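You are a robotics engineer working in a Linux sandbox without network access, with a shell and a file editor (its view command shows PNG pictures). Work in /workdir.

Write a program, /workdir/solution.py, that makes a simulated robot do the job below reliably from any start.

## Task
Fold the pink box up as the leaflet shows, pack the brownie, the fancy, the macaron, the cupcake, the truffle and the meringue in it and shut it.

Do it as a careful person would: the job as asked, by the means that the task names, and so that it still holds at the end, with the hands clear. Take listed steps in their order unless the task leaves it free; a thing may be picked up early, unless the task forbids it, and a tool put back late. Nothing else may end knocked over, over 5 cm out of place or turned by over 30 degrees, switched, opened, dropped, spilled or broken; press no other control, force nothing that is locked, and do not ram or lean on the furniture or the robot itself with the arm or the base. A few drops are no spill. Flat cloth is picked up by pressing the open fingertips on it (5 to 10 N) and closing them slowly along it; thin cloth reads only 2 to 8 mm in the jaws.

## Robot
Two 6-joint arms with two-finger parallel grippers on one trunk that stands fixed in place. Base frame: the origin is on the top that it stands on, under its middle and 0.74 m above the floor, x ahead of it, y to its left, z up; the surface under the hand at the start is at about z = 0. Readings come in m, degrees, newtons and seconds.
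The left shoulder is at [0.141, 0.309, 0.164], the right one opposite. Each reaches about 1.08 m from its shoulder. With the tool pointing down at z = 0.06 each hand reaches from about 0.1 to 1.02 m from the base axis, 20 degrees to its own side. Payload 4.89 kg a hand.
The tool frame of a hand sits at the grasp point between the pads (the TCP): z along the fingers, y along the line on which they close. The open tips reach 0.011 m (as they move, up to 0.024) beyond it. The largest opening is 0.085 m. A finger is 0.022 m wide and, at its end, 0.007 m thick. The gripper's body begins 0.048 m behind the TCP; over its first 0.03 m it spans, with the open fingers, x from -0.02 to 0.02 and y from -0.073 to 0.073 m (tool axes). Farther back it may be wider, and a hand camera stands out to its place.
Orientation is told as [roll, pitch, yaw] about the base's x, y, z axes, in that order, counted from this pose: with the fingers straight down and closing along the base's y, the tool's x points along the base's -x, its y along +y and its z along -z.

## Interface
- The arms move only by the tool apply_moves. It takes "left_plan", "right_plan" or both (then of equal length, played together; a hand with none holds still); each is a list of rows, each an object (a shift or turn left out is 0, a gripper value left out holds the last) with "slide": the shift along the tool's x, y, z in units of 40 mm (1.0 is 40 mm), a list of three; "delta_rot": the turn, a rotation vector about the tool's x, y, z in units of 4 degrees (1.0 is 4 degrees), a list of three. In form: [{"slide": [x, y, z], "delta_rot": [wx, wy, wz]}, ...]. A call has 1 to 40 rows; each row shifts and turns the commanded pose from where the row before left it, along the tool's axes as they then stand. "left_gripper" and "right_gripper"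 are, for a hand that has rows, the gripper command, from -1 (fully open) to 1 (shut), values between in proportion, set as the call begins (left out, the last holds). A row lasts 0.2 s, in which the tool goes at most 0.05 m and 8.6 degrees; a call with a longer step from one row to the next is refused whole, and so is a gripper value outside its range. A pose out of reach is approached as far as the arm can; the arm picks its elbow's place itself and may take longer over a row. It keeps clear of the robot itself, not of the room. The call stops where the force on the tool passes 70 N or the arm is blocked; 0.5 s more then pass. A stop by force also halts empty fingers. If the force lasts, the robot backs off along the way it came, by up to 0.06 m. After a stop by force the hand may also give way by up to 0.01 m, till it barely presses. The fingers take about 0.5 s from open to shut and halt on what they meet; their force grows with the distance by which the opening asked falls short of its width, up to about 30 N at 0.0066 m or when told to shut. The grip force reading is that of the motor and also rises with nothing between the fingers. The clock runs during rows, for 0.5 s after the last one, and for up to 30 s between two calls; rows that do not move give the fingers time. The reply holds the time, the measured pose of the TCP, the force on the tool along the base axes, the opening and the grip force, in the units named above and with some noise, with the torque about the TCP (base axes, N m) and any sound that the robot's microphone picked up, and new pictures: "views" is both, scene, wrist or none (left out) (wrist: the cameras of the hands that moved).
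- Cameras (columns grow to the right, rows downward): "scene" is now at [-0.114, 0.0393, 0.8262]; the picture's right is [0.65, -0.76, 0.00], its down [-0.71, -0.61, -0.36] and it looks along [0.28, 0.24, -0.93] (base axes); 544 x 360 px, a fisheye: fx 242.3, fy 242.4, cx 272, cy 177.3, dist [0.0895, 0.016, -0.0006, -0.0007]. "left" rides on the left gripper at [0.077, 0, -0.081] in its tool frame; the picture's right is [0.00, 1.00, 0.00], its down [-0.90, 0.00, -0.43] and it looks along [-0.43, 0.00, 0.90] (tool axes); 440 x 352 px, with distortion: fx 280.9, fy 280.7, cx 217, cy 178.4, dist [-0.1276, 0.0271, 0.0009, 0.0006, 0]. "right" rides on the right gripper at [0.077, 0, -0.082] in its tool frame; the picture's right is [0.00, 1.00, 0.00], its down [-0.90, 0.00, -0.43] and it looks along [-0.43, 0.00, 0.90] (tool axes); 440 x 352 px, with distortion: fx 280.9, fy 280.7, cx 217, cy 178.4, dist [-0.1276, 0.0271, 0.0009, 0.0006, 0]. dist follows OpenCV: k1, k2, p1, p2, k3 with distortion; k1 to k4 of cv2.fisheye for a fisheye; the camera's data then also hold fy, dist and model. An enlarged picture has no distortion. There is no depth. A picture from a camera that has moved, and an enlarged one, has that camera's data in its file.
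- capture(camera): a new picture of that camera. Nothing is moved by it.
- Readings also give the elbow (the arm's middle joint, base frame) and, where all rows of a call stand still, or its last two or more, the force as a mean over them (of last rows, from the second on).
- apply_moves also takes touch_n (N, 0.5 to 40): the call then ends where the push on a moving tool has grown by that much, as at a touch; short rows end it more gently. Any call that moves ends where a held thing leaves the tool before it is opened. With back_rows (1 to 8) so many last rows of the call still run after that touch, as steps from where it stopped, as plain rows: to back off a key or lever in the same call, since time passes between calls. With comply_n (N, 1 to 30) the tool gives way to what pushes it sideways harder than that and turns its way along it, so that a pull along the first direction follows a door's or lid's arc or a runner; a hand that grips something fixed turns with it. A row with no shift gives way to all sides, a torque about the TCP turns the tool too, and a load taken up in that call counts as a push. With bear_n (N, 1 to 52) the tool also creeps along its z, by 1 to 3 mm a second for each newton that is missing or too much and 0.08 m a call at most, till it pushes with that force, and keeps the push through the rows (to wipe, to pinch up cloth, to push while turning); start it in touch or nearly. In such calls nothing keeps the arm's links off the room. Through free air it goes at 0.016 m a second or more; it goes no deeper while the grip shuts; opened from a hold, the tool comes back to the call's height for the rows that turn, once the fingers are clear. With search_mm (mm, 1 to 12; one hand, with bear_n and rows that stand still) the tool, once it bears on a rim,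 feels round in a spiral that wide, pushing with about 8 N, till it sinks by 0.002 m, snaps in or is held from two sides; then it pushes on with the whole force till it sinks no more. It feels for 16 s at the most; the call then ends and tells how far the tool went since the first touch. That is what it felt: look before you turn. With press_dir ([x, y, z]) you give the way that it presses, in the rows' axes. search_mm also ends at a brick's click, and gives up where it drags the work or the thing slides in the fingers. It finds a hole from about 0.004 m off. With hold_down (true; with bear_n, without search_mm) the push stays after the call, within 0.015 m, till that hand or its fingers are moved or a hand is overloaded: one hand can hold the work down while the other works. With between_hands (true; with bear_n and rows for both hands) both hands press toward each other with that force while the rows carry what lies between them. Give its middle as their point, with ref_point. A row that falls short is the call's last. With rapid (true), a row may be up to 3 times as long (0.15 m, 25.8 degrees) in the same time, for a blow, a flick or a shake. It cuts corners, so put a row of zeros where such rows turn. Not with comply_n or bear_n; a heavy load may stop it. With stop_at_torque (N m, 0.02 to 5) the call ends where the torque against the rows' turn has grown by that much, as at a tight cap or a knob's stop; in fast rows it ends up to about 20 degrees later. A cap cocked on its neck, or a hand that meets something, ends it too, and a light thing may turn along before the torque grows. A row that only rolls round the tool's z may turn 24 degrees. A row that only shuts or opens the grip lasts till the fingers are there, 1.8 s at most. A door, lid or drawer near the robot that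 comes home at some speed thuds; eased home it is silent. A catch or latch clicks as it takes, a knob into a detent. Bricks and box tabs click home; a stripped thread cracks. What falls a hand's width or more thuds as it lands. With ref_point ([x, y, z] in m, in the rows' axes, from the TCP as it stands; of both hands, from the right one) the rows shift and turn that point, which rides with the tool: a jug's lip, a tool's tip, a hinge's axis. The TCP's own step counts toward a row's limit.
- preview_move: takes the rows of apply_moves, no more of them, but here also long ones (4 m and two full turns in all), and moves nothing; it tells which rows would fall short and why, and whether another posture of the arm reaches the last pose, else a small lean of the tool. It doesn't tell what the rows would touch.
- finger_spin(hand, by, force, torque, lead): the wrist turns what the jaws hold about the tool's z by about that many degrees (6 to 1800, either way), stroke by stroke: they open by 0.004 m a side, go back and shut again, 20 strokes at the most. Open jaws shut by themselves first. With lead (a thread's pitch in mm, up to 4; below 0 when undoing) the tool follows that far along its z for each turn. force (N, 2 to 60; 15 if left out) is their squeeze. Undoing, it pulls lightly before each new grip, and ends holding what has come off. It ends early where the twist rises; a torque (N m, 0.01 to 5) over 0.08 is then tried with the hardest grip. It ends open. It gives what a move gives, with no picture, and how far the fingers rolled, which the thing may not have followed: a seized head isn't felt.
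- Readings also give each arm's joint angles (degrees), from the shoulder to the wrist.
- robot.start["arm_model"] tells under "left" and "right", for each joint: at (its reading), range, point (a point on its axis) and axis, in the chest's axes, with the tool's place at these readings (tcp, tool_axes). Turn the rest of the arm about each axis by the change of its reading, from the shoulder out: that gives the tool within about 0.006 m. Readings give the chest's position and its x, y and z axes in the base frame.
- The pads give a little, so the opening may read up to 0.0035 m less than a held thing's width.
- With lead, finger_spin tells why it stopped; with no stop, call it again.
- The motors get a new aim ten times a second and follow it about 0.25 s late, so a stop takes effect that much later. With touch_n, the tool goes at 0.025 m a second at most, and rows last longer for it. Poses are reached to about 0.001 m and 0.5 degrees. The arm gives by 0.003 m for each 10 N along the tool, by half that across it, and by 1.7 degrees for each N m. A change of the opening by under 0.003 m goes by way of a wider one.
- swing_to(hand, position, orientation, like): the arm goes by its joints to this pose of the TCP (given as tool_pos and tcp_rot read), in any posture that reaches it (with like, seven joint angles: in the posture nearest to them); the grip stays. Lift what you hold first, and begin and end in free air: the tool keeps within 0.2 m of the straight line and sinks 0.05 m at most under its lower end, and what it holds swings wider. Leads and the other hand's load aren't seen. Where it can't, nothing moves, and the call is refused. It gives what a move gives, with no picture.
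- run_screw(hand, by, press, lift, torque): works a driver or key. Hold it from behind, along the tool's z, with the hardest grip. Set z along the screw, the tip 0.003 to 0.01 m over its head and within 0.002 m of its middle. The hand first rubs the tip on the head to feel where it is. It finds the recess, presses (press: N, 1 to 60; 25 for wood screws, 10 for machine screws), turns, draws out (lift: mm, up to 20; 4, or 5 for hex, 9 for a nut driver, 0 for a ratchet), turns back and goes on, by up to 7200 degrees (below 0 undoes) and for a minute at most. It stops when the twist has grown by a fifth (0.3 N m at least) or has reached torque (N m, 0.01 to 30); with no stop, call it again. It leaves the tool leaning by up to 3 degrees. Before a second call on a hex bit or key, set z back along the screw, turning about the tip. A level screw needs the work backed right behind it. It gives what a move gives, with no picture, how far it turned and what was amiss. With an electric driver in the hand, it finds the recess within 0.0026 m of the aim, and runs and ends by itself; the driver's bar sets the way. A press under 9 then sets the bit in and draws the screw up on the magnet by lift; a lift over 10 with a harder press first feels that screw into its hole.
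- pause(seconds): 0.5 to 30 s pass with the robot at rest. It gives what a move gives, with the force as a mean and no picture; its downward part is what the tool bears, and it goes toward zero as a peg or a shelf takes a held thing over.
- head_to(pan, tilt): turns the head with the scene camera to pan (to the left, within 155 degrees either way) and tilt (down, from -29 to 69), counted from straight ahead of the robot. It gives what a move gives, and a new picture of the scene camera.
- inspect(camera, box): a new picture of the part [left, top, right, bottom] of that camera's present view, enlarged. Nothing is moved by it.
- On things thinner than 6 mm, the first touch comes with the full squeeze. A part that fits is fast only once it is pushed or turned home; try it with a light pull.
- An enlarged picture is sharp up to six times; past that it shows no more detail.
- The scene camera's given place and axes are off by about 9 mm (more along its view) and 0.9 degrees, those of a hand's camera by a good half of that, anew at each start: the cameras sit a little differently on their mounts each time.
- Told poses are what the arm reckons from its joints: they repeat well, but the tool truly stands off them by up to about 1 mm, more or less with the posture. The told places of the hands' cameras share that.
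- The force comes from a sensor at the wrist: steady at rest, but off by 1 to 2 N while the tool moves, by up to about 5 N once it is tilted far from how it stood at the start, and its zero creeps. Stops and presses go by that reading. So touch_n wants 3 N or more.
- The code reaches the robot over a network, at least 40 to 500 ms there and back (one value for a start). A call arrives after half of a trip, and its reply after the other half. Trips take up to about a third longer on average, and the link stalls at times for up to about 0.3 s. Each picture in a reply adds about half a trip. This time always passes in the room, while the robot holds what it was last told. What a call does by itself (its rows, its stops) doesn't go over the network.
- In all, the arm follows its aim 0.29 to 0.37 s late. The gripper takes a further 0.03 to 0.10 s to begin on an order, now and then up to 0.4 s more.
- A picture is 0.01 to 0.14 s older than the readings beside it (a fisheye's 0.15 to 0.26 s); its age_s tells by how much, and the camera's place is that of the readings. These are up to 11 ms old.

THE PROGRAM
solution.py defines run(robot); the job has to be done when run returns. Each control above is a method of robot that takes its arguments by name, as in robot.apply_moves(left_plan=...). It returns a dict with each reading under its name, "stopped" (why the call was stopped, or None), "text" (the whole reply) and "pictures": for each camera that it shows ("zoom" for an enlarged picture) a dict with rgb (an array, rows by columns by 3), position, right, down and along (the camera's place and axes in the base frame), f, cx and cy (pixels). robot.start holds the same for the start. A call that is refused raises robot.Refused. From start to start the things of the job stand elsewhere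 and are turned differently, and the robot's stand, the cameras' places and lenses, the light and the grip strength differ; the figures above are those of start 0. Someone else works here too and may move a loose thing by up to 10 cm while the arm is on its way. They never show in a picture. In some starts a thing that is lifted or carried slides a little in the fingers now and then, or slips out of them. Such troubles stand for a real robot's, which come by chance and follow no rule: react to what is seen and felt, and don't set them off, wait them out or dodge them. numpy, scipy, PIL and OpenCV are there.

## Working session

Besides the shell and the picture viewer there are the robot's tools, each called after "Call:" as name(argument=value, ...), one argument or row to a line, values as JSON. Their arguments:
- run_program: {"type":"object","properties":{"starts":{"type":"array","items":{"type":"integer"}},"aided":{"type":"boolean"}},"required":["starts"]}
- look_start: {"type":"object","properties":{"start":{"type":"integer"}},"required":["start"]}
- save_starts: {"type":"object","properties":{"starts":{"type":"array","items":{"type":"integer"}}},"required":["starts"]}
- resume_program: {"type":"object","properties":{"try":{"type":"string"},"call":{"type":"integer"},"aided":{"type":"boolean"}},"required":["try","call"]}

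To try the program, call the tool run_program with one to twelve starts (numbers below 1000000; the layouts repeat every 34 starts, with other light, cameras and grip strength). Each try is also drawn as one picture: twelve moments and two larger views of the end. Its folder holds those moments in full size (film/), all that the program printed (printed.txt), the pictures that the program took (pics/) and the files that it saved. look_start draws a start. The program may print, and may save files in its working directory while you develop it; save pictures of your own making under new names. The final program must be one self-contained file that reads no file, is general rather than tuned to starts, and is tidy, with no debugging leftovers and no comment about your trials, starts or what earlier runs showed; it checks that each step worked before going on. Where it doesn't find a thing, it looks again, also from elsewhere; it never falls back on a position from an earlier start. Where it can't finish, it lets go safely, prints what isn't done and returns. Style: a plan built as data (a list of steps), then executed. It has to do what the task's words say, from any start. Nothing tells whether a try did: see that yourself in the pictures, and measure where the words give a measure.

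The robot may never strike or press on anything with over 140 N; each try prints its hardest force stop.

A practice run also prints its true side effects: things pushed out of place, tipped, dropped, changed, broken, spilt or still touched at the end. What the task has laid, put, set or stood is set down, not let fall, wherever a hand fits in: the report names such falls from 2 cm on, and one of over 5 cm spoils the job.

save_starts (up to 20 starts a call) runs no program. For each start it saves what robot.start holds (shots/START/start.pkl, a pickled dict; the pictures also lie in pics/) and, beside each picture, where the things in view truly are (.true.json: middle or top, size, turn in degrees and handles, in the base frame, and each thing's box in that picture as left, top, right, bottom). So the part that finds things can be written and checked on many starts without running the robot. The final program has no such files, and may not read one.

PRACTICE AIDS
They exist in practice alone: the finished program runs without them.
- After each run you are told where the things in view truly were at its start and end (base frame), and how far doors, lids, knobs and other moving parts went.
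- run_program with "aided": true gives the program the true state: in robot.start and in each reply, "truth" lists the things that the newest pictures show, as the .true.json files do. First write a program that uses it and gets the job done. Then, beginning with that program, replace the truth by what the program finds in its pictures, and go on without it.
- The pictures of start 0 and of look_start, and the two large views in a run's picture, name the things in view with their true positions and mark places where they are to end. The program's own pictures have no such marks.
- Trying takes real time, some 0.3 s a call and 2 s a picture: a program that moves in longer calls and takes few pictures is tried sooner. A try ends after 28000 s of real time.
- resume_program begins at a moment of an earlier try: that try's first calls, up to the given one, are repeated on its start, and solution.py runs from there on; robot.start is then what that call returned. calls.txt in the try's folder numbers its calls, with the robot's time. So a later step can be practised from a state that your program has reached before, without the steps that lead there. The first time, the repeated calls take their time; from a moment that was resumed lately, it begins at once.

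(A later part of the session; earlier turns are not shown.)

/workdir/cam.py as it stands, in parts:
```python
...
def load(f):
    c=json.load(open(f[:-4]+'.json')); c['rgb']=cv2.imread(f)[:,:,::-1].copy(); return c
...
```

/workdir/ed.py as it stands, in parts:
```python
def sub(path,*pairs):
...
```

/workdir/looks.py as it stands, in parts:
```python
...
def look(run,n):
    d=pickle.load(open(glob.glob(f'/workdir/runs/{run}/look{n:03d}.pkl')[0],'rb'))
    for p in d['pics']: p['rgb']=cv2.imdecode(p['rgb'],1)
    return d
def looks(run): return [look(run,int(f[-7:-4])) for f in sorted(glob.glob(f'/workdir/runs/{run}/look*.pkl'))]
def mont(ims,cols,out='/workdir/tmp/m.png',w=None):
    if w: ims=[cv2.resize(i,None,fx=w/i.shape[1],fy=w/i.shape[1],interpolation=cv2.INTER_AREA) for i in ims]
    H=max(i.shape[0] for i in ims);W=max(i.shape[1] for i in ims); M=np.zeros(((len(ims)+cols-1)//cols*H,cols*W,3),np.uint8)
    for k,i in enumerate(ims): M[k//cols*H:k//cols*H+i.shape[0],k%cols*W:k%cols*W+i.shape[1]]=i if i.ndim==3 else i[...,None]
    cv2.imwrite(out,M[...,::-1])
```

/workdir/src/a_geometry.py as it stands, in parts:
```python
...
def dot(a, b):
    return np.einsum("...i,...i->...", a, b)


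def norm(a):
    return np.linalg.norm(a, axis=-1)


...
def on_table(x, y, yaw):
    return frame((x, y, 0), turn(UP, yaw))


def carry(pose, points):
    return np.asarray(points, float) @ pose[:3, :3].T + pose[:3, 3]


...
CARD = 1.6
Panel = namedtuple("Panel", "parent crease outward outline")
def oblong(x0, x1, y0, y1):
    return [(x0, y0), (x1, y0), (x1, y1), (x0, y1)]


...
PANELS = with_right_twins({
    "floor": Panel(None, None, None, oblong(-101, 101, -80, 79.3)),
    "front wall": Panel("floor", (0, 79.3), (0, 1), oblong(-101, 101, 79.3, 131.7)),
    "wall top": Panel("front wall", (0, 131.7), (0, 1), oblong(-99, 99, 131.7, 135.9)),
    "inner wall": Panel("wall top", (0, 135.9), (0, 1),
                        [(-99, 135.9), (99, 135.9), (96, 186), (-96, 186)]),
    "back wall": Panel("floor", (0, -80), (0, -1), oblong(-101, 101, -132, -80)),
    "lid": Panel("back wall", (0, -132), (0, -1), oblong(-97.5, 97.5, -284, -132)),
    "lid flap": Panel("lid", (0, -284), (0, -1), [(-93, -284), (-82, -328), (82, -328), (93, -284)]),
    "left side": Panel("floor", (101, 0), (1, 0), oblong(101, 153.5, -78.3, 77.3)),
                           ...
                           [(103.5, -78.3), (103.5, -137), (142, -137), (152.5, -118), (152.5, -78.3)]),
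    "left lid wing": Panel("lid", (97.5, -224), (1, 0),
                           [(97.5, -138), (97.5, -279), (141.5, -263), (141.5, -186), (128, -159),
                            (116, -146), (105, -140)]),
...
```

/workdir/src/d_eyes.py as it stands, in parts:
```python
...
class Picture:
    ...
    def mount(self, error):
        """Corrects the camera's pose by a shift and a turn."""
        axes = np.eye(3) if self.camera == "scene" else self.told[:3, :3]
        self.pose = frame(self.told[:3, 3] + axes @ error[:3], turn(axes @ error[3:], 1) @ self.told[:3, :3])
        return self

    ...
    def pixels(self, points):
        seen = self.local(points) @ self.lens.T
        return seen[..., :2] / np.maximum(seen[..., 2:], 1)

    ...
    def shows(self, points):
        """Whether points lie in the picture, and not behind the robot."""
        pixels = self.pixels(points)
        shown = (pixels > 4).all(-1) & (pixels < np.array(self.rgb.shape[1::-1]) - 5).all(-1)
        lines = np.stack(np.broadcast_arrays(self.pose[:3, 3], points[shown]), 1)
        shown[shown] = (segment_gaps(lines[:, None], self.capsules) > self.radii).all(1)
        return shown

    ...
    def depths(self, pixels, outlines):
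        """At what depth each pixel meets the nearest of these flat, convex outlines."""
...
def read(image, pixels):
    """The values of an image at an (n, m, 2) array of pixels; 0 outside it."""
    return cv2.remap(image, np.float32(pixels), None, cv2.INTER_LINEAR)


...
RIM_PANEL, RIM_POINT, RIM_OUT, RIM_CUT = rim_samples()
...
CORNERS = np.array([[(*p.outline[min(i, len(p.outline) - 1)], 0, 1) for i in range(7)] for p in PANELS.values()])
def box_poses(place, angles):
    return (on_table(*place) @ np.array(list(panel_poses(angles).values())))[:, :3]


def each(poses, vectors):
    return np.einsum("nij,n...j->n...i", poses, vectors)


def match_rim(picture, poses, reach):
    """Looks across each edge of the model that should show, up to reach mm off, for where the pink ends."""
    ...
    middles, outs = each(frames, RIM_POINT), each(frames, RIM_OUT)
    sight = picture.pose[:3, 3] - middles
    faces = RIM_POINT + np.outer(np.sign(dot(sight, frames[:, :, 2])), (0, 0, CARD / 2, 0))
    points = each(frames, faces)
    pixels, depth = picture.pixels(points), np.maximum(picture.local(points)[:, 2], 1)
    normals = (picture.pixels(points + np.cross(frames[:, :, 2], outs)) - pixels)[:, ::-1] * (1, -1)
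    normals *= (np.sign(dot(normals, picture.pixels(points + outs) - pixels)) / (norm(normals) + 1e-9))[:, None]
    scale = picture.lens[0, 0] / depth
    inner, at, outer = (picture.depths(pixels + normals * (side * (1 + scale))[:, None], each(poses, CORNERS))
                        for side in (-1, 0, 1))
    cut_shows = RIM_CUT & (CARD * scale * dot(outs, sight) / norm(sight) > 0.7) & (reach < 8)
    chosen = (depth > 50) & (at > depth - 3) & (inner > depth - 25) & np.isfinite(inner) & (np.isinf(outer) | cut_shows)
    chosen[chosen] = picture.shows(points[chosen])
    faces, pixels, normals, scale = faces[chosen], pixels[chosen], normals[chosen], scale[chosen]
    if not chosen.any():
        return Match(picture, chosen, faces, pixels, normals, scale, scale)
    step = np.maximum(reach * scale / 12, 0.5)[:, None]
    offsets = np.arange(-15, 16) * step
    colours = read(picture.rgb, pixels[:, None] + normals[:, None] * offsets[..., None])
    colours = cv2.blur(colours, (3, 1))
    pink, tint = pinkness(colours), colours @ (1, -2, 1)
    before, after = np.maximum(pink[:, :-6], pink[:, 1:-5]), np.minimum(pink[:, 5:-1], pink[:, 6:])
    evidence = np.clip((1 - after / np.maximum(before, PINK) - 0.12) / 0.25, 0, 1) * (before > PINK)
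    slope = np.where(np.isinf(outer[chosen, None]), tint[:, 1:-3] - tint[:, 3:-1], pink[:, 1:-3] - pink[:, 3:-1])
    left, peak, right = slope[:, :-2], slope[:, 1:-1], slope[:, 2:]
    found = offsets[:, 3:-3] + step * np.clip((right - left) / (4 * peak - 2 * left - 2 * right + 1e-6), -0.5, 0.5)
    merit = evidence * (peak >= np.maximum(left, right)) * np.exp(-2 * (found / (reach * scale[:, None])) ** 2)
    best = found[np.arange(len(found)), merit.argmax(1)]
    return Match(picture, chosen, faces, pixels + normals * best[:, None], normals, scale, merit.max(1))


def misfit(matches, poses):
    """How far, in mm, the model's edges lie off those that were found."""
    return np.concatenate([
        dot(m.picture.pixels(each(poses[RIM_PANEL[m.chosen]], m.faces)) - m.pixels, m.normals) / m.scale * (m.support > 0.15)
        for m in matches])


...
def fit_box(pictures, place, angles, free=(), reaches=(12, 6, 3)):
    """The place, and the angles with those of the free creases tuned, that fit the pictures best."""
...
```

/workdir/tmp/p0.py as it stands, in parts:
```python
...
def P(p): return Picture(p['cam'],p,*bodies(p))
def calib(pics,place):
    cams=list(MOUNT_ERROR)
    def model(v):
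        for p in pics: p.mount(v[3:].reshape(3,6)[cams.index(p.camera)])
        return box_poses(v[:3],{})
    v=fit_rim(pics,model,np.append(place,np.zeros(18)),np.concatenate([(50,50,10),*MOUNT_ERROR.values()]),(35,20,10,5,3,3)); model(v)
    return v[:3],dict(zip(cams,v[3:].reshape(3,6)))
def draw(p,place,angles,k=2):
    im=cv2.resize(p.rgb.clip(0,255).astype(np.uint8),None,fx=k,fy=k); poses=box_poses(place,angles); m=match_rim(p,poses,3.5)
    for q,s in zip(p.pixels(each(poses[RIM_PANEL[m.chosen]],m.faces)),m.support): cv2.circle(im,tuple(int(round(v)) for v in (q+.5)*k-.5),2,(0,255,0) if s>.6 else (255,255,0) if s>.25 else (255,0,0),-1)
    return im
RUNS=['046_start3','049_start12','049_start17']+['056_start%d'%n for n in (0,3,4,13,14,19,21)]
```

```bash
cd /workdir && cat src/c_paths.py looks.py tmp/p0.py tmp/p1.py mk.sh pr.sh ed.py res.py
```

```text
# ---------------------------------------------------------------- fingertip paths, in the box frame

CREEP_TIME = 4.5  # a crease that is kept bent this long springs back less
SPRING_BACK = 66


def crease_plane(name, along, axes):
    """A panel's length, and the pose that has the fingertip's near face s beyond its crease, z up."""
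    panel = PANELS[name]
    out = np.array([*panel.outward, 0.0])
    length = (np.subtract(panel.outline, panel.crease) @ panel.outward).max()
    origin = np.array([*panel.crease, 0]) + np.abs(np.cross(UP, out)) * along
    origin = origin + out * tip_extent(axes, out) + UP * tip_extent(axes, UP)
    return length, lambda s, z: tip_pose(origin + out * s + UP * z, axes)


def lift_strokes(name, along, axes):
    """Rubs a flat panel's edge up off the table, then goes under it again and takes it to 55 degrees."""
    length, at = crease_plane(name, along, axes)
    r = length - 6
    first = [(at(length + 5, z), pace) for z, pace in ((75, FAST), (12, 32), (3, 4.5), (-1.2, 1.1), (-1.2, 1))]
    first += [(at(r, -1.2), 2.3), (at(r, -1.2), SLOW)]
    first += [(at(r * cos(a), r * sin(a)), SLOW) for a in range(5, 46, 5)]
    first += [(at(length + 6, 30), SLOW), (at(length + 6, 9), SLOW), (at(length + 6, 1.5), 4)]
    second = [(at(r, 1.5), 4.5)] + [(at(r * cos(a), r * sin(a) - min(a / 3, 6)), SLOW) for a in range(10, 56, 9)]
    return [first, second]


def fold_strokes(name, along, bend):
    """Lifts a flat panel and bends it over so far that it springs back to about upright."""
    axes = hand_axes(0)
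    length, at = crease_plane(name, along, axes)
    first, second = lift_strokes(name, along, axes)
    for a, r in np.linspace((72, 0.68 * length), (bend, 0.85 * length), 8):
        second.append((at(r * cos(a) + CARD / 2 * sin(a), r * sin(a) + CARD / 2 * (1 - cos(a))), SLOW))
    return [first, second, [(at(-25, 0.8 * length), 16), (at(-5, length + 25), 24)]]


def ear_grasp(name, yaw, angle):
    """The pose that pinches an ear from above, with the ear turned in by an angle."""
    panel = PANELS[name]
    side, end = np.sign(panel.crease[0]), panel.outward[1]
    angles = {panel.parent: 90}
    upright = panel_poses(angles)[name]
    pinch = tip_pose(carry(upright, (side * 139, end * 125, 0)), hand_axes(yaw))
    return panel_poses({**angles, name: angle})[name] @ np.linalg.inv(upright) @ pinch


def ear_strokes(name, yaw, start, bend):
    """Goes down astride an ear, twists it in about its crease, and eases it back."""
    def twist(a, b):
        return [(ear_grasp(name, yaw, angle), 20) for angle in np.linspace(a, b, int(abs(b - a) / 8.3) + 2)]

    over, back = twist(start, bend), twist(bend, bend - SPRING_BACK)
    return [[(raised(over[0][0], 40), FAST), over[0]], over, back, [back[-1]] * 2 + [(raised(back[-1][0], 50), 25)]]


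def front_strokes():
    """Lifts the inner wall's edge, then stands it and the front wall up as one."""
    def at(s, z, lean):
        return hook_pose("front wall", 0, s, z, lean, 180)

    first, second = lift_strokes("inner wall", 0, hand_axes(270))
    arc = [(at(100 * cos(a), 100 * sin(a) - min(a / 6, 12), np.interp(a, (60, 108), (0, 20))), SLOW)
           for a in range(6, 109, 6)]
    return [first, second[:1] + arc, [(at(10, 100, 12), 20), (at(50, 125, 4), FAST)]]


ROLL_WIDTHS = 32, 20


def roll_strokes(crest):
    """One open finger rolls the inner wall over, close to its creases; the other backs the front wall."""
    def at(s, z, lean, width=ROLL_WIDTHS[0]):
        to_middle = width / 2 * np.array([0, -cos(lean), sin(lean)])
        return tip_pose((0, PANELS["front wall"].crease[1] + s, z) + to_middle, hand_axes(0, lean, 90), width)

    over = [(at(s, min(z, crest), 28), 14) for s, z in ((85, 45), (50, 66), (25, 76), (8, 72), (4, 60))]
    down = [(at(s, min(z, crest), lean, ROLL_WIDTHS[1]), 5) for s, z, lean in
            ((4, 55, 28), (4, 49, 28), (2, 44, 28), (1, 41, 20), (1, 35, 10), (1, 27, 0), (1, 12, 0))]
    return [[(at(125, 110, 28), FAST), (at(130, 32, 28), 32)] + over, down]


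def wall_grasp(along, z, yaw=0, lean=0):
    """Shut fingertips at the rolled front wall."""
    return tip_pose((along, 77, z), hand_axes(yaw, lean, 90))


def hook_pose(name, along, s, z, lean, yaw=0, width=0):
    """The fingertips' leading corner s beyond a crease and z up, the wrist leaning outward."""
    panel = PANELS[name]
    out = np.array([*panel.outward, 0.0])
    toward = atan2(out[1], out[0])
    corner = np.array([*panel.crease, 0]) + np.abs(np.cross(UP, out)) * along + out * s + UP * z
    middle = corner + FINGERTIPS[0] * (out * cos(lean) - UP * sin(lean))
    return tip_pose(middle, hand_axes(toward + yaw, lean, toward), width)


def hook_strokes(name, along, bend):
    """Goes under a panel that stands out over the table's edge and bends it over."""
    def at(s, z, lean=16):
        return hook_pose(name, along, s, z, lean)

    over = [(at(34 * cos(a) + CARD / 2 * sin(a), 34 * sin(a) + CARD / 2 * (1 - cos(a)),
                np.interp(a, (40, 130), (16, 0))), SLOW) for a in np.linspace(0, bend, 12)]
    return [[(at(54, 75), FAST), (at(54, 12), 32), (at(54, -24), 6)], [(at(37, -24), 6)] + over,
            [(at(44 * cos(bend - 35), 44 * sin(bend - 35), 0), 16), (at(75 * cos(bend - 66), 75, 0), 24)]]


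def at_back(s, z, width=0):
    return hook_pose("back wall", 0, s, z, 22, 0, width)


def at_front(y, z, lean=12):
    return hook_pose("front wall", -20, y - PANELS["front wall"].crease[1], z, lean, 180)


def over_hinge(first, last):
    """Pushes the lid down from one slope to another."""
    return [(at_back(-96 * cos(slope), 53.6 + 96 * sin(slope)), 12)
            for slope in np.linspace(first, last, int(abs(first - last) / 7) + 2)]


def lid_stroke():
    """Swings the lid up from below, and over till its wings are between the sides."""
    return ([(at_back(246, 75), FAST), (at_back(246, -25), 25), (at_back(193, -25), 12)]
            + [(at_back(r * cos(a), r * sin(a)), 28) for a, r in np.linspace((0, 190), (90, 150), 10)]
            + over_hinge(83, 41))


def tuck_strokes():
    """Hand, stroke and opening: the right hand backs the box, the left one steers the flap in."""
    wide = 70
    return [
        ("right", over_hinge(41, 21), 0),
        ("left", [(at_front(76, 108, 18), 12)], 0),
        ("right", over_hinge(21, 34) + [(at_back(20, 85), 25)], 0),
        ("right", [(at_back(20, 85, wide), 12)] * 2 + [(at_back(20, 42, wide), 22), (at_back(0, 42, wide), 5)], wide),
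        ("left", [(at_front(y, z), 5) for y, z in ((83, 99), (74, 90), (64, 82), (64, 82), (65, 70), (66, 58.5))], 0),
        ("left", [(at_front(84, 62), 7), (at_front(84, 102), 25), (at_front(45, 102), 25),
                  (at_front(45, 80, 4), 12), (at_front(45, 52.5, 0), 5)], 0),
    ]


import pickle,glob,cv2,numpy as np
def look(run,n):
    d=pickle.load(open(glob.glob(f'/workdir/runs/{run}/look{n:03d}.pkl')[0],'rb'))
    for p in d['pics']: p['rgb']=cv2.imdecode(p['rgb'],1)
    return d
def looks(run): return [look(run,int(f[-7:-4])) for f in sorted(glob.glob(f'/workdir/runs/{run}/look*.pkl'))]
def mont(ims,cols,out='/workdir/tmp/m.png',w=None):
    if w: ims=[cv2.resize(i,None,fx=w/i.shape[1],fy=w/i.shape[1],interpolation=cv2.INTER_AREA) for i in ims]
    H=max(i.shape[0] for i in ims);W=max(i.shape[1] for i in ims); M=np.zeros(((len(ims)+cols-1)//cols*H,cols*W,3),np.uint8)
    for k,i in enumerate(ims): M[k//cols*H:k//cols*H+i.shape[0],k%cols*W:k%cols*W+i.shape[1]]=i if i.ndim==3 else i[...,None]
    cv2.imwrite(out,M[...,::-1])
exec(open('/workdir/load.py').read())
from looks import look,looks,mont
def bodies(p):
    C=[arm_shape(h,arm_joints(h,p['poses'][h]),p['widths'][h])[1][0] for h in HANDS]
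    return np.concatenate(C+[MAST,FEET]),np.concatenate([RADII+2,RADII+2,MAST_RADII,FEET_RADII])
def P(p): return Picture(p['cam'],p,*bodies(p))
def calib(pics,place):
    cams=list(MOUNT_ERROR)
    def model(v):
        for p in pics: p.mount(v[3:].reshape(3,6)[cams.index(p.camera)])
        return box_poses(v[:3],{})
    v=fit_rim(pics,model,np.append(place,np.zeros(18)),np.concatenate([(50,50,10),*MOUNT_ERROR.values()]),(35,20,10,5,3,3)); model(v)
    return v[:3],dict(zip(cams,v[3:].reshape(3,6)))
def draw(p,place,angles,k=2):
    im=cv2.resize(p.rgb.clip(0,255).astype(np.uint8),None,fx=k,fy=k); poses=box_poses(place,angles); m=match_rim(p,poses,3.5)
    for q,s in zip(p.pixels(each(poses[RIM_PANEL[m.chosen]],m.faces)),m.support): cv2.circle(im,tuple(int(round(v)) for v in (q+.5)*k-.5),2,(0,255,0) if s>.6 else (255,255,0) if s>.25 else (255,0,0),-1)
    return im
RUNS=['046_start3','049_start12','049_start17']+['056_start%d'%n for n in (0,3,4,13,14,19,21)]
exec(open('/workdir/tmp/p0.py').read()); CAL={}
for r in RUNS:
    L=[look(r,n) for n in range(1,14 if r!='056_start14' else 26)]; d=[d for d in L if d['tag']=='calib'][0]; pics=[P(p) for p in d['pics']]; t=time.time()
    s=P(L[0]['pics'][1]); p0=fit_box([s],search_box(s,{},np.arange(-180,180,4)),{})[0]; t1=time.time()
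    g=fit_box(pics[-1:],search_box(pics[-1],{},np.arange(-20,21,4)),{})[0]; t2=time.time(); pl,CAL[r]=calib(pics,g)
    print(r,p0-L[0]['place'],g-d['place'],pl-d['place'],round(agreement(pics,pl,{})),CAL[r]['left'],f'{t1-t:.1f} {t2-t1:.1f} {time.time()-t2:.1f}')
pickle.dump(CAL,open('/workdir/tmp/cal.pkl','wb')); mont([draw(p,pl,{}) for p in (pics[0],pics[2],pics[-1])],3,w=660)
#!/bin/bash
cat src/*.py "$@" > solution.py && python3 -m py_compile solution.py && echo built
#!/bin/bash
# compact print of a run's output
grep -vE "^  !! \['(stops so far|hardest press)[^']*'(, 'stops so far[^']*')?\]$" runs/$1*/printed.txt | sed -E 's/ t0//; s/\. +/ /g; s/\.\]/]/; s/\[ +/[/' | cut -c1-${2:-190}
def sub(path,*pairs):
    s=open('/workdir/'+path).read()
    for a,b in zip(pairs[::2],pairs[1::2]):
        if isinstance(a,tuple):
            i=s.index(a[0]); j=s.index(a[1],i) if a[1] else len(s); s=s[:i]+b+s[j:]
        else:
            assert s.count(a)>=1,('missing',a); s=s.replace(a,b)
    open('/workdir/'+path,'w').write(s)
# ---- dev: resume helper
def resumed(robot,leaflet=(300,-250,0),wall=590):
    R=Spy(robot); job=Job(R); E=job.eyes; E.cam=R.capture(camera='scene')['pictures']['scene']
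    for h in HANDS: R.capture(camera=h)
    job.arms.leaflet=leaflet; job.arms.wall=(wall,0,0); E.sync(); return job,R,job.arms,E
def fine(R,names):
    R.state=lambda: f'B{R.place()} t{R.T["pink box"]["tilt"]} '+' '.join(f"{R.T['pink box '+n]['now']:.1f}" if 'pink box '+n in R.seen else '?' for n in names)
```

```bash
cd /workdir && cat load.py; cat > tmp/p2.py <<'E'
exec(open('/workdir/tmp/p0.py').read())
import glob
for r in sorted(glob.glob('/workdir/runs/0[45]*')):
    r=r.split('/')[-1]; fs=glob.glob(f'/workdir/runs/{r}/look*.pkl')
    if fs:
        tags=[pickle.load(open(f,'rb'))['tag'] for f in fs]; print(r,{t:tags.count(t) for t in set(tags)})
L=looks('056_start13')
print(' '.join(f"{i+1}:{d['tag'][0]}{len(d['pics'])}"+(''.join(w[0] for w in d['name'].split()) if d.get('name') else '') for i,d in enumerate(L)))
E
OMP_NUM_THREADS=1 python3 tmp/p2.py
```

```text
import sys,glob,time,pickle,itertools; sys.path.insert(0,'/workdir')
for _f in sorted(glob.glob('/workdir/src/*.py'))+['/workdir/dev.py']: exec(compile(open(_f).read(),_f,'exec'))
046_start12 {'sweet': 1, 'sweets': 4, 'survey': 1, 'box': 50, 'calib': 1}
046_start17 {'sweet': 4, 'survey': 1, 'sweets': 8, 'box': 56, 'calib': 1}
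046_start3 {'sweets': 3, 'box': 35, 'survey': 1, 'calib': 1}
047_start12 {'survey': 1, 'sweet': 6}
047_start17 {'survey': 1, 'box': 5}
047_start8 {'survey': 1, 'sweet': 6}
048_start12 {'survey': 1, 'sweet': 1}
048_start17 {'survey': 1, 'box': 3}
048_start8 {'survey': 1, 'sweet': 1}
048_start9 {'survey': 1, 'sweet': 1}
049_start12 {'sweet': 13, 'survey': 1, 'held': 9, 'sweets': 1, 'box': 54, 'calib': 1}
049_start17 {'survey': 1, 'calib': 1, 'box': 40, 'sweets': 3}
050_start12 {'box': 2}
052_start12 {'tuck': 3, 'box': 6}
053_start12 {'tuck': 1, 'box': 2}
055_start1 {'survey': 1}
056_start0 {'sweet': 4, 'survey': 1, 'held': 20, 'sweets': 3, 'box': 45, 'calib': 1}
056_start13 {'sweet': 14, 'survey': 1, 'held': 14, 'sweets': 1, 'box': 55, 'calib': 1}
056_start14 {'survey': 1, 'calib': 1, 'box': 51, 'sweets': 5}
056_start19 {'survey': 1, 'calib': 1, 'box': 45, 'sweets': 4}
056_start21 {'sweet': 17, 'held': 23, 'survey': 1, 'sweets': 1, 'box': 55, 'calib': 1}
056_start3 {'survey': 1, 'calib': 1, 'box': 45, 'sweets': 4}
056_start4 {'sweet': 2, 'survey': 1, 'held': 4, 'sweets': 4, 'box': 43, 'calib': 1}
056_start5 {'survey': 1, 'box': 43, 'sweets': 3}
1:s4 2:s1m 3:h1m 4:h1m 5:s1m 6:b2 7:b2 8:c9 9:b3 10:b3ls 11:b2 12:b3 13:b3rs 14:b2 15:b2 16:b2 17:b2lfe 18:b2 19:b2 20:b2 21:b2 22:b2rfe 23:b2 24:b2 25:b2 26:b2lbe 27:b1 28:s1 29:b2 30:b2 31:b2 32:b2lbe 33:b2 34:b2 35:b2 36:b2 37:b2rbe 38:b2 39:b3 40:b3fw 41:b2 42:b2 43:b3 44:b3llw 45:b2 46:b3 47:b3rlw 48:b2 49:b3 50:b3lf 51:b2 52:s1b 53:h1b 54:b2 55:h1b 56:s1b 57:s1f 58:h1f 59:b2 60:h1f 61:s1f 62:s1m 63:h1m 64:b2 65:h1m 66:s1m 67:s1c 68:h1c 69:b2 70:h1c 71:s1c 72:b2 73:s1t 74:h1t 75:b2 76:h1t 77:s1t 78:s1m 79:h1m 80:b2 81:h1m 82:s1m 83:b2 84:b3 85:b3l 86:b1l
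```

```bash
cd /workdir && cat > tmp/p3.py <<'E'
exec(open('/workdir/tmp/p0.py').read())
CAL=pickle.load(open('/workdir/tmp/cal.pkl','rb'))
r=sys.argv[1]; ims=[]
for n in sys.argv[2:]:
    n,k=(n.split('.')+['0'])[:2]
    d=look(r,int(n)); p=P(d['pics'][int(k)]); p.mount(CAL[r][p.camera]); im=draw(p,d['place'],d['angles']); cv2.putText(im,n+' '+str(d.get('name')),(10,40),0,1.3,(255,255,255),3); ims.append(im)
print(p.rgb.shape)
mont(ims,3,w=660)
E
OMP_NUM_THREADS=1 python3 tmp/p3.py 056_start13 10 13 22 37 40 41 47 50 86
```

```text
(544, 544, 3)
```

View /workdir/tmp/m.png

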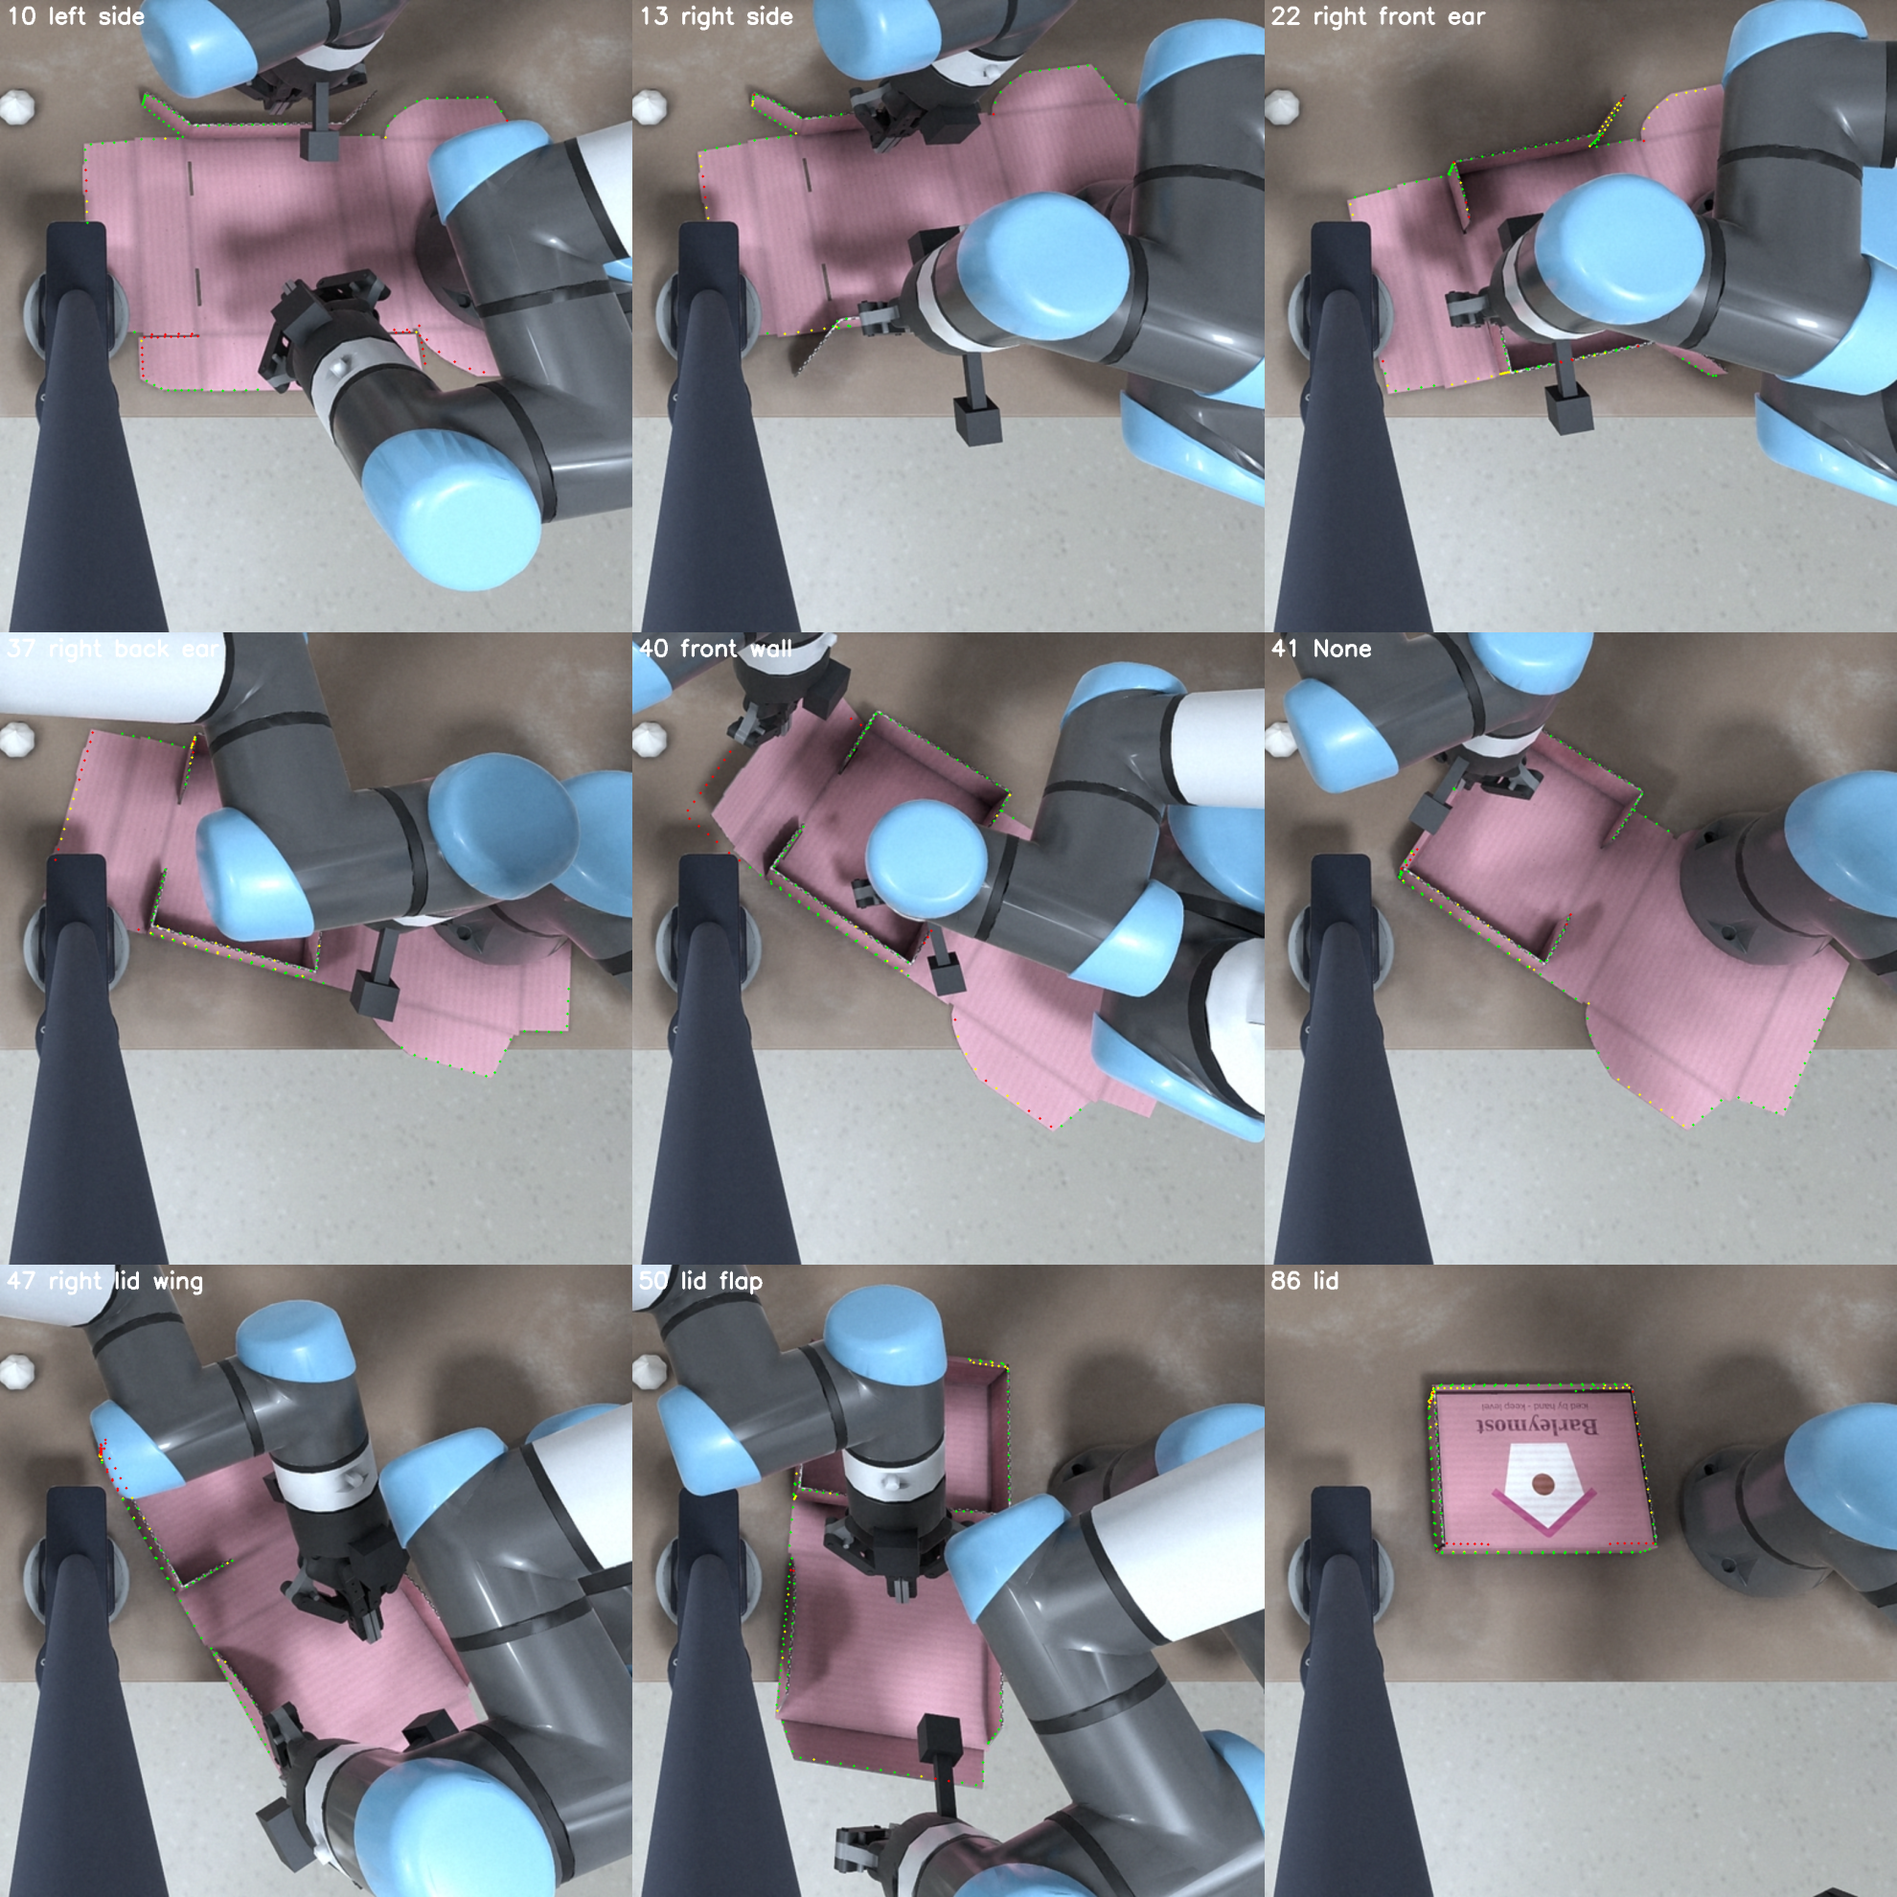

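```bash
cd /workdir && cat > tmp/p4.py <<'E'
exec(open('/workdir/tmp/p0.py').read())
CAL=pickle.load(open('/workdir/tmp/cal.pkl','rb'))
K=3; X,Y=np.meshgrid(np.arange(-170,170,1/K),np.arange(-340,200,1/K),indexing='ij'); acc=0;W=0
for r in RUNS:
    L=[look(r,n) for n in range(1,14 if r!='056_start14' else 26)]
    for d in L:
        if d['tag'] in('calib','box','survey') and max(map(abs,d['angles'].values()))<2:
            pics=[P(p) for p in (d['pics'][1:2] if d['tag']=='survey' else d['pics'])]; [p.mount(CAL[r][p.camera]) for p in pics]
            pl=fit_box(pics,d['place'],{},reaches=(6,4))[0]
            for p in pics:
                if p.camera!='scene': continue
                pts=carry(on_table(*pl),np.stack([X,Y,X*0+1.6],-1)); w=cv2.resize(np.float32(p.shows(pts[::12,::12])),X.shape[::-1])**4
                acc=acc+read(p.rgb,p.pixels(pts))*w[...,None]; W=W+w
im=(acc/(W[...,None]+1e-6)); np.save('tmp/flat.npy',im); im=np.clip((im-60)*1.6,0,255).astype(np.uint8)
for n,p in PANELS.items():
    c=np.array(p.outline,float)
    for a,b in zip(c,np.roll(c,-1,0)):
        for q in np.linspace(a,b,int(norm(b-a)/3)+2): im[int(round((q[0]+170)*K)),int(round((q[1]+340)*K))]=(0,255,0); cv2.circle(im,(int(round((q[1]+340)*K)),int(round((q[0]+170)*K))),1,(0,255,0),-1)
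mont([im],1)
E
OMP_NUM_THREADS=1 python3 tmp/p4.py
```

```text
(no output)
```

View /workdir/tmp/m.png

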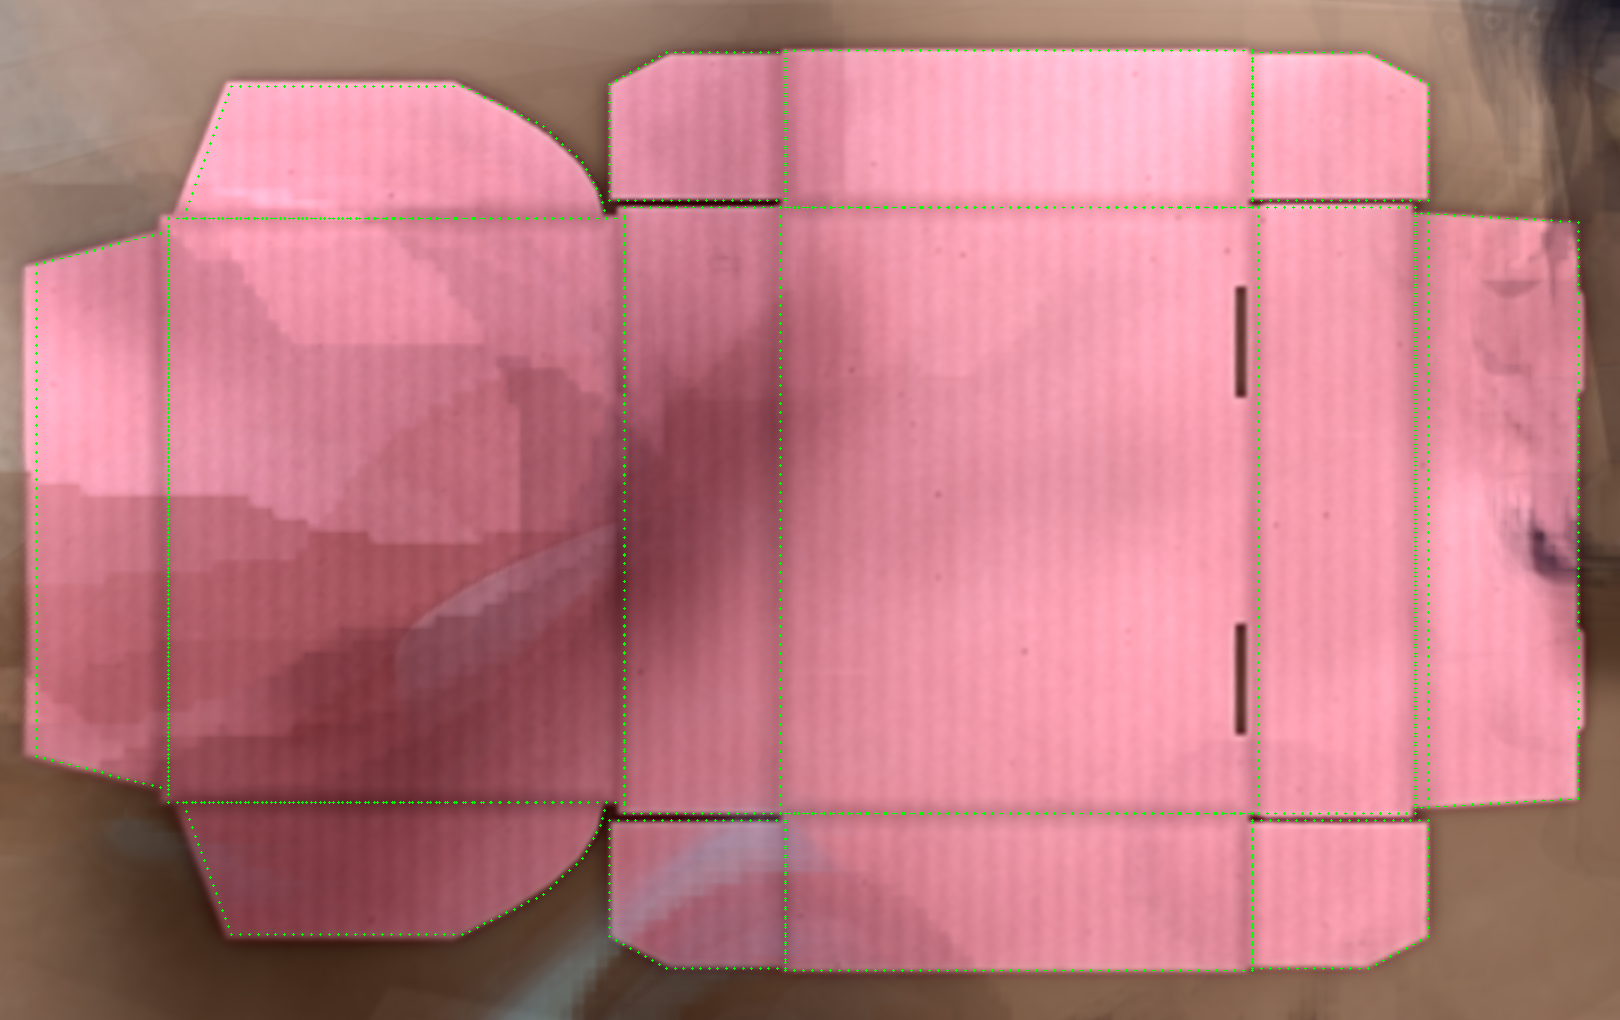

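```bash
cd /workdir && python3 - <<'E'
from ed import sub
sub('src/a_geometry.py',
 '''oblong(-101, 101, -132, -80)),
    "lid": Panel("back wall", (0, -132), (0, -1), oblong(-97.5, 97.5, -284, -132)),
    "lid flap": Panel("lid", (0, -284), (0, -1), [(-93, -284), (-82, -328), (82, -328), (93, -284)]),''',
 '''oblong(-101, 101, -133, -80)),
    "lid": Panel("back wall", (0, -133), (0, -1), oblong(-98, 98, -285, -133)),
    "lid flap": Panel("lid", (0, -285), (0, -1), [(-93, -285), (-81, -331), (81, -331), (93, -285)]),''',
 '''Panel("lid", (97.5, -224), (1, 0),
                           [(97.5, -138), (97.5, -279), (141.5, -263), (141.5, -186), (128, -159),''',
 '''Panel("lid", (98, -224), (1, 0),
                           [(98, -138), (98, -281), (143, -263.5), (143, -186), (128, -159),''')
E
cat > tmp/p5.py <<'E'
exec(open('/workdir/tmp/p0.py').read()); from collections import defaultdict
R=defaultdict(list); names=list(PANELS); CAL={}; cams=list(MOUNT_ERROR)
for r in RUNS:
    L=[look(r,n) for n in range(1,14 if r!='056_start14' else 26)]; d=[d for d in L if d['tag']=='calib'][0]; pics=[P(p) for p in d['pics']]
    pl,CAL[r]=calib(pics,d['place']); print(r,pl-d['place'],CAL[r]['scene'])
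    sets=[(pics,pl)]
    for d in L:
        if d['tag'] in('box','survey') and max(map(abs,d['angles'].values()))<2:
            ps=[P(p) for p in (d['pics'][1:2] if d['tag']=='survey' else d['pics'])]; [p.mount(CAL[r][p.camera]) for p in ps]; sets.append((ps,fit_box(ps,d['place'],{},reaches=(6,4))[0]))
    for ps,pl in sets:
        poses=box_poses(pl,{})
        for p in ps:
            m=match_rim(p,poses,5); off=-misfit([m],poses)
            for i,o,s in zip(np.flatnonzero(m.chosen),off,m.support):
                if s>.2: R[(names[RIM_PANEL[i]].replace('right','left'),round(abs(RIM_OUT[i][0]),2),round(RIM_OUT[i][1],2)),p.camera=='scene'].append(o)
for k in sorted({k for k,_ in R}): print(k,*[f"{np.median(R[k,s]):5.1f}({len(R[k,s])})" if R[k,s] else '-' for s in (False,True)])
pickle.dump(CAL,open('/workdir/tmp/cal.pkl','wb'))
E
OMP_NUM_THREADS=1 python3 tmp/p5.py | sed 's/np.float64//g'
```

```text
046_start3 [1.  1.8 0.5] [ 4.6 -4.9 -7.1  0.7 -0.7 -0.6]
049_start12 [-1.   1.6  0.8] [-5.2  0.3  1.8  0.   0.4  0. ]
049_start17 [ 0.7  1.  -0.8] [-0.4  3.6 13.5  0.1 -0.1  0.3]
056_start0 [1.6 0.8 0.5] [-1.4 -8.3 -4.6  0.1 -0.2 -0.1]
056_start3 [0.8 1.4 0.7] [ 5.1 -5.1 -6.9  0.8 -0.6 -0.6]
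056_start4 [-0.6  0.2  0.3] [-1.  -6.6  7.6  0.1  0.1  0.7]
056_start13 [-0.4  1.8  0.5] [ 12.    0.8 -13.4   0.5  -0.5  -0.1]
056_start14 [-0.5  2.  -0.7] [-10.5  -2.5  13.   -0.2   0.5  -0.3]
056_start19 [0.2 0.8 0.3] [ 1.6 -1.4 -8.9 -0.   0.  -0.5]
056_start21 [1.2 0.7 0. ] [-0.5 -0.3 -5.5  0.1 -0.1  0.1]
('back wall', (0.0), (-1.0))   1.9(6) -
('back wall', (1.0), (0.0))  -0.4(90)  -1.1(5)
('front wall', (1.0), (0.0))   2.1(11)   3.1(19)
('inner wall', (0.0), (1.0))   0.2(1059)   0.1(615)
('inner wall', (1.0), (0.06))   0.2(432)   0.2(418)
('left back ear', (0.0), (-1.0))  -0.2(191)  -0.3(602)
('left back ear', (0.88), (-0.48))   0.0(131)  -0.4(228)
('left back ear', (1.0), (0.0))  -0.2(564)  -0.2(441)
('left front ear', (0.0), (1.0))  -0.0(765)  -0.0(819)
('left front ear', (0.89), (0.46))  -0.2(396)  -0.1(317)
('left front ear', (1.0), (0.0))  -0.3(949)  -0.2(769)
('left lid wing', (0.36), (-0.93)) -   1.0(288)
('left lid wing', (0.48), (0.88))  -0.2(30)  -0.1(108)
('left lid wing', (0.73), (0.68))  -0.4(25)  -0.6(104)
('left lid wing', (0.87), (0.49))  -0.4(37)  -0.8(200)
('left lid wing', (1.0), (0.0))   0.3(4)   0.1(657)
('left side', (0.0), (1.0))   3.8(1) -
('left side', (1.0), (0.0))   0.1(1620)   0.2(1437)
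('lid', (0.0), (-1.0)) -   2.5(34)
('lid', (1.0), (0.0)) -   3.1(25)
('lid flap', (0.0), (-1.0)) -   0.3(72)
('lid flap', (0.97), (-0.25)) -   0.9(87)
```

```bash
cd /workdir && python3 - <<'E'
from ed import sub
sub('src/a_geometry.py',
 ('    "inner wall": Panel','})'),
 '''    "inner wall": Panel("wall top", (0, 135.9), (0, 1), [(-99, 135.9), (99, 135.9), (96, 186.8), (-96, 186.8)]),
    "back wall": Panel("floor", (0, -80), (0, -1), oblong(-101, 101, -132, -80)),
    "lid": Panel("back wall", (0, -132), (0, -1), oblong(-98, 98, -284, -132)),
    "lid flap": Panel("lid", (0, -284), (0, -1), [(-94, -284), (-82, -330.5), (82, -330.5), (94, -284)]),
    "left side": Panel("floor", (101, 0), (1, 0), oblong(101, 153.6, -78.3, 77.3)),
    "left front ear": Panel("left side", (127, 77.3), (0, 1),
                            [(103.5, 77.3), (152.3, 77.3), (152.3, 117), (141.8, 136.8), (103.5, 136.8)]),
    "left back ear": Panel("left side", (127, -78.3), (0, -1),
                           [(103.5, -78.3), (103.5, -136), (141.8, -136), (152.3, -117), (152.3, -78.3)]),
    "left lid wing": Panel("lid", (98, -224), (1, 0),
                           [(98, -137), (98, -281.3), (143, -263.8), (143, -186), (127.6, -158.8),
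                            (115.8, -145.5), (105, -139.3)]),
''')
sub('src/d_eyes.py',
 ('    inner, at, outer = (','    chosen[chosen] ='),
 '''    inner, at, *outer = (picture.depths(pixels + normals * (side * (1 + scale))[:, None], each(poses, CORNERS))
                         for side in (-1, 0, 1, 3))
    bare = np.isinf(outer).all(0)
    cut_shows = RIM_CUT & (CARD * scale * dot(outs, sight) / norm(sight) > 0.7) & (middles[:, 2] > 5) & (reach < 8)
    chosen = (depth > 50) & (at > depth - 3) & (inner > depth - 25) & np.isfinite(inner) & (bare | cut_shows)
''','np.isinf(outer[chosen, None])','bare[chosen, None]')
E
OMP_NUM_THREADS=1 python3 tmp/p5.py | head -10; cat > tmp/p6.py <<'E'
exec(open('/workdir/tmp/p0.py').read())
for r in ('056_start13','056_start21'):
  last={}
  for i,d in enumerate(looks(r)):
    ch={''.join(w[0] for w in k.split()):round(v) for k,v in d['angles'].items() if abs(v-last.get(k,0))>1}
    last.update({k:v for k,v in d['angles'].items() if abs(v-last.get(k,0))>1})
    if ch: print(i+1,ch,end='; ')
  print()
E
python3 tmp/p6.py | tr -d "'"
```

```text
046_start3 [1.  1.  0.5] [ 4.8 -5.5 -7.2  0.8 -0.7 -0.6]
049_start12 [-1.1  0.8  0.7] [-4.6  1.9  1.5 -0.1  0.4  0. ]
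049_start17 [ 0.6  0.1 -0.8] [ 3.   5.  14.4  0.   0.1  0.3]
056_start0 [1.5 0.1 0.4] [-2.4 -8.4 -5.3  0.1 -0.3 -0.1]
056_start3 [0.7 0.6 0.7] [ 4.7 -5.6 -7.2  0.8 -0.7 -0.6]
056_start4 [-0.7 -0.6  0.3] [ 0.4 -6.2  7.8  0.1  0.2  0.7]
056_start13 [-0.4  1.   0.5] [ 12.5   3.9 -14.2   0.3  -0.5  -0.1]
056_start14 [-0.5  1.1 -0.7] [-10.   -1.5  12.6  -0.3   0.5  -0.3]
056_start19 [ 0.1 -0.1  0.3] [  1.    0.6 -10.   -0.2  -0.   -0.5]
056_start21 [ 1.1 -0.1  0. ] [-0.6  1.3 -6.1  0.  -0.1  0. ]
10 {lfe: -41, ls: 93, lbe: -42}; 12 {ls: 90}; 13 {rbe: -42, rs: 94, rfe: -41}; 15 {lfe: 150, ls: 92, rs: 90}; 16 {lfe: 157}; 17 {lfe: 92, ls: 91}; 20 {rfe: 152}; 21 {rfe: 157}; 22 {ls: 90, rfe: 92}; 25 {ls: 91, lbe: 140}; 26 {lbe: 76}; 31 {lbe: 156}; 32 {lbe: 92}; 34 {ls: 90}; 35 {rbe: 142, rs: 92}; 36 {rbe: 157}; 37 {rbe: 91}; 40 {iw: 12}; 41 {lfe: 90, rfe: 90, iw: 91, wt: 88, fw: 90}; 44 {llw: 94}; 47 {rlw: 95}; 50 {lf: 50}; 52 {rbe: 90}; 85 {lbe: 90, bw: 88, l: 93, lf: 87}; 
12 {lfe: -41, ls: 93, lbe: -42}; 14 {ls: 90}; 15 {rs: 94, rbe: -43, rfe: -41}; 17 {rs: 90, lfe: 150, ls: 92}; 18 {lfe: 157}; 19 {lfe: 92}; 21 {ls: 90}; 22 {rs: 92, rfe: 132}; 23 {rfe: 146}; 24 {rfe: 158}; 25 {rfe: 91, ls: 87}; 27 {ls: 90}; 28 {lbe: 144}; 29 {lbe: 156}; 30 {lbe: 90}; 33 {rbe: 136}; 34 {rbe: 150}; 35 {rbe: 159}; 36 {rs: 90, rbe: 92}; 39 {fw: 42, iw: 11}; 40 {rfe: 90, fw: 90, wt: 88, iw: 91, lfe: 90}; 43 {llw: 93}; 46 {rlw: 94}; 48 {wt: 87, iw: 92}; 49 {lf: 48}; 97 {rbe: 90, bw: 88, l: 93, lf: 87}; 
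```

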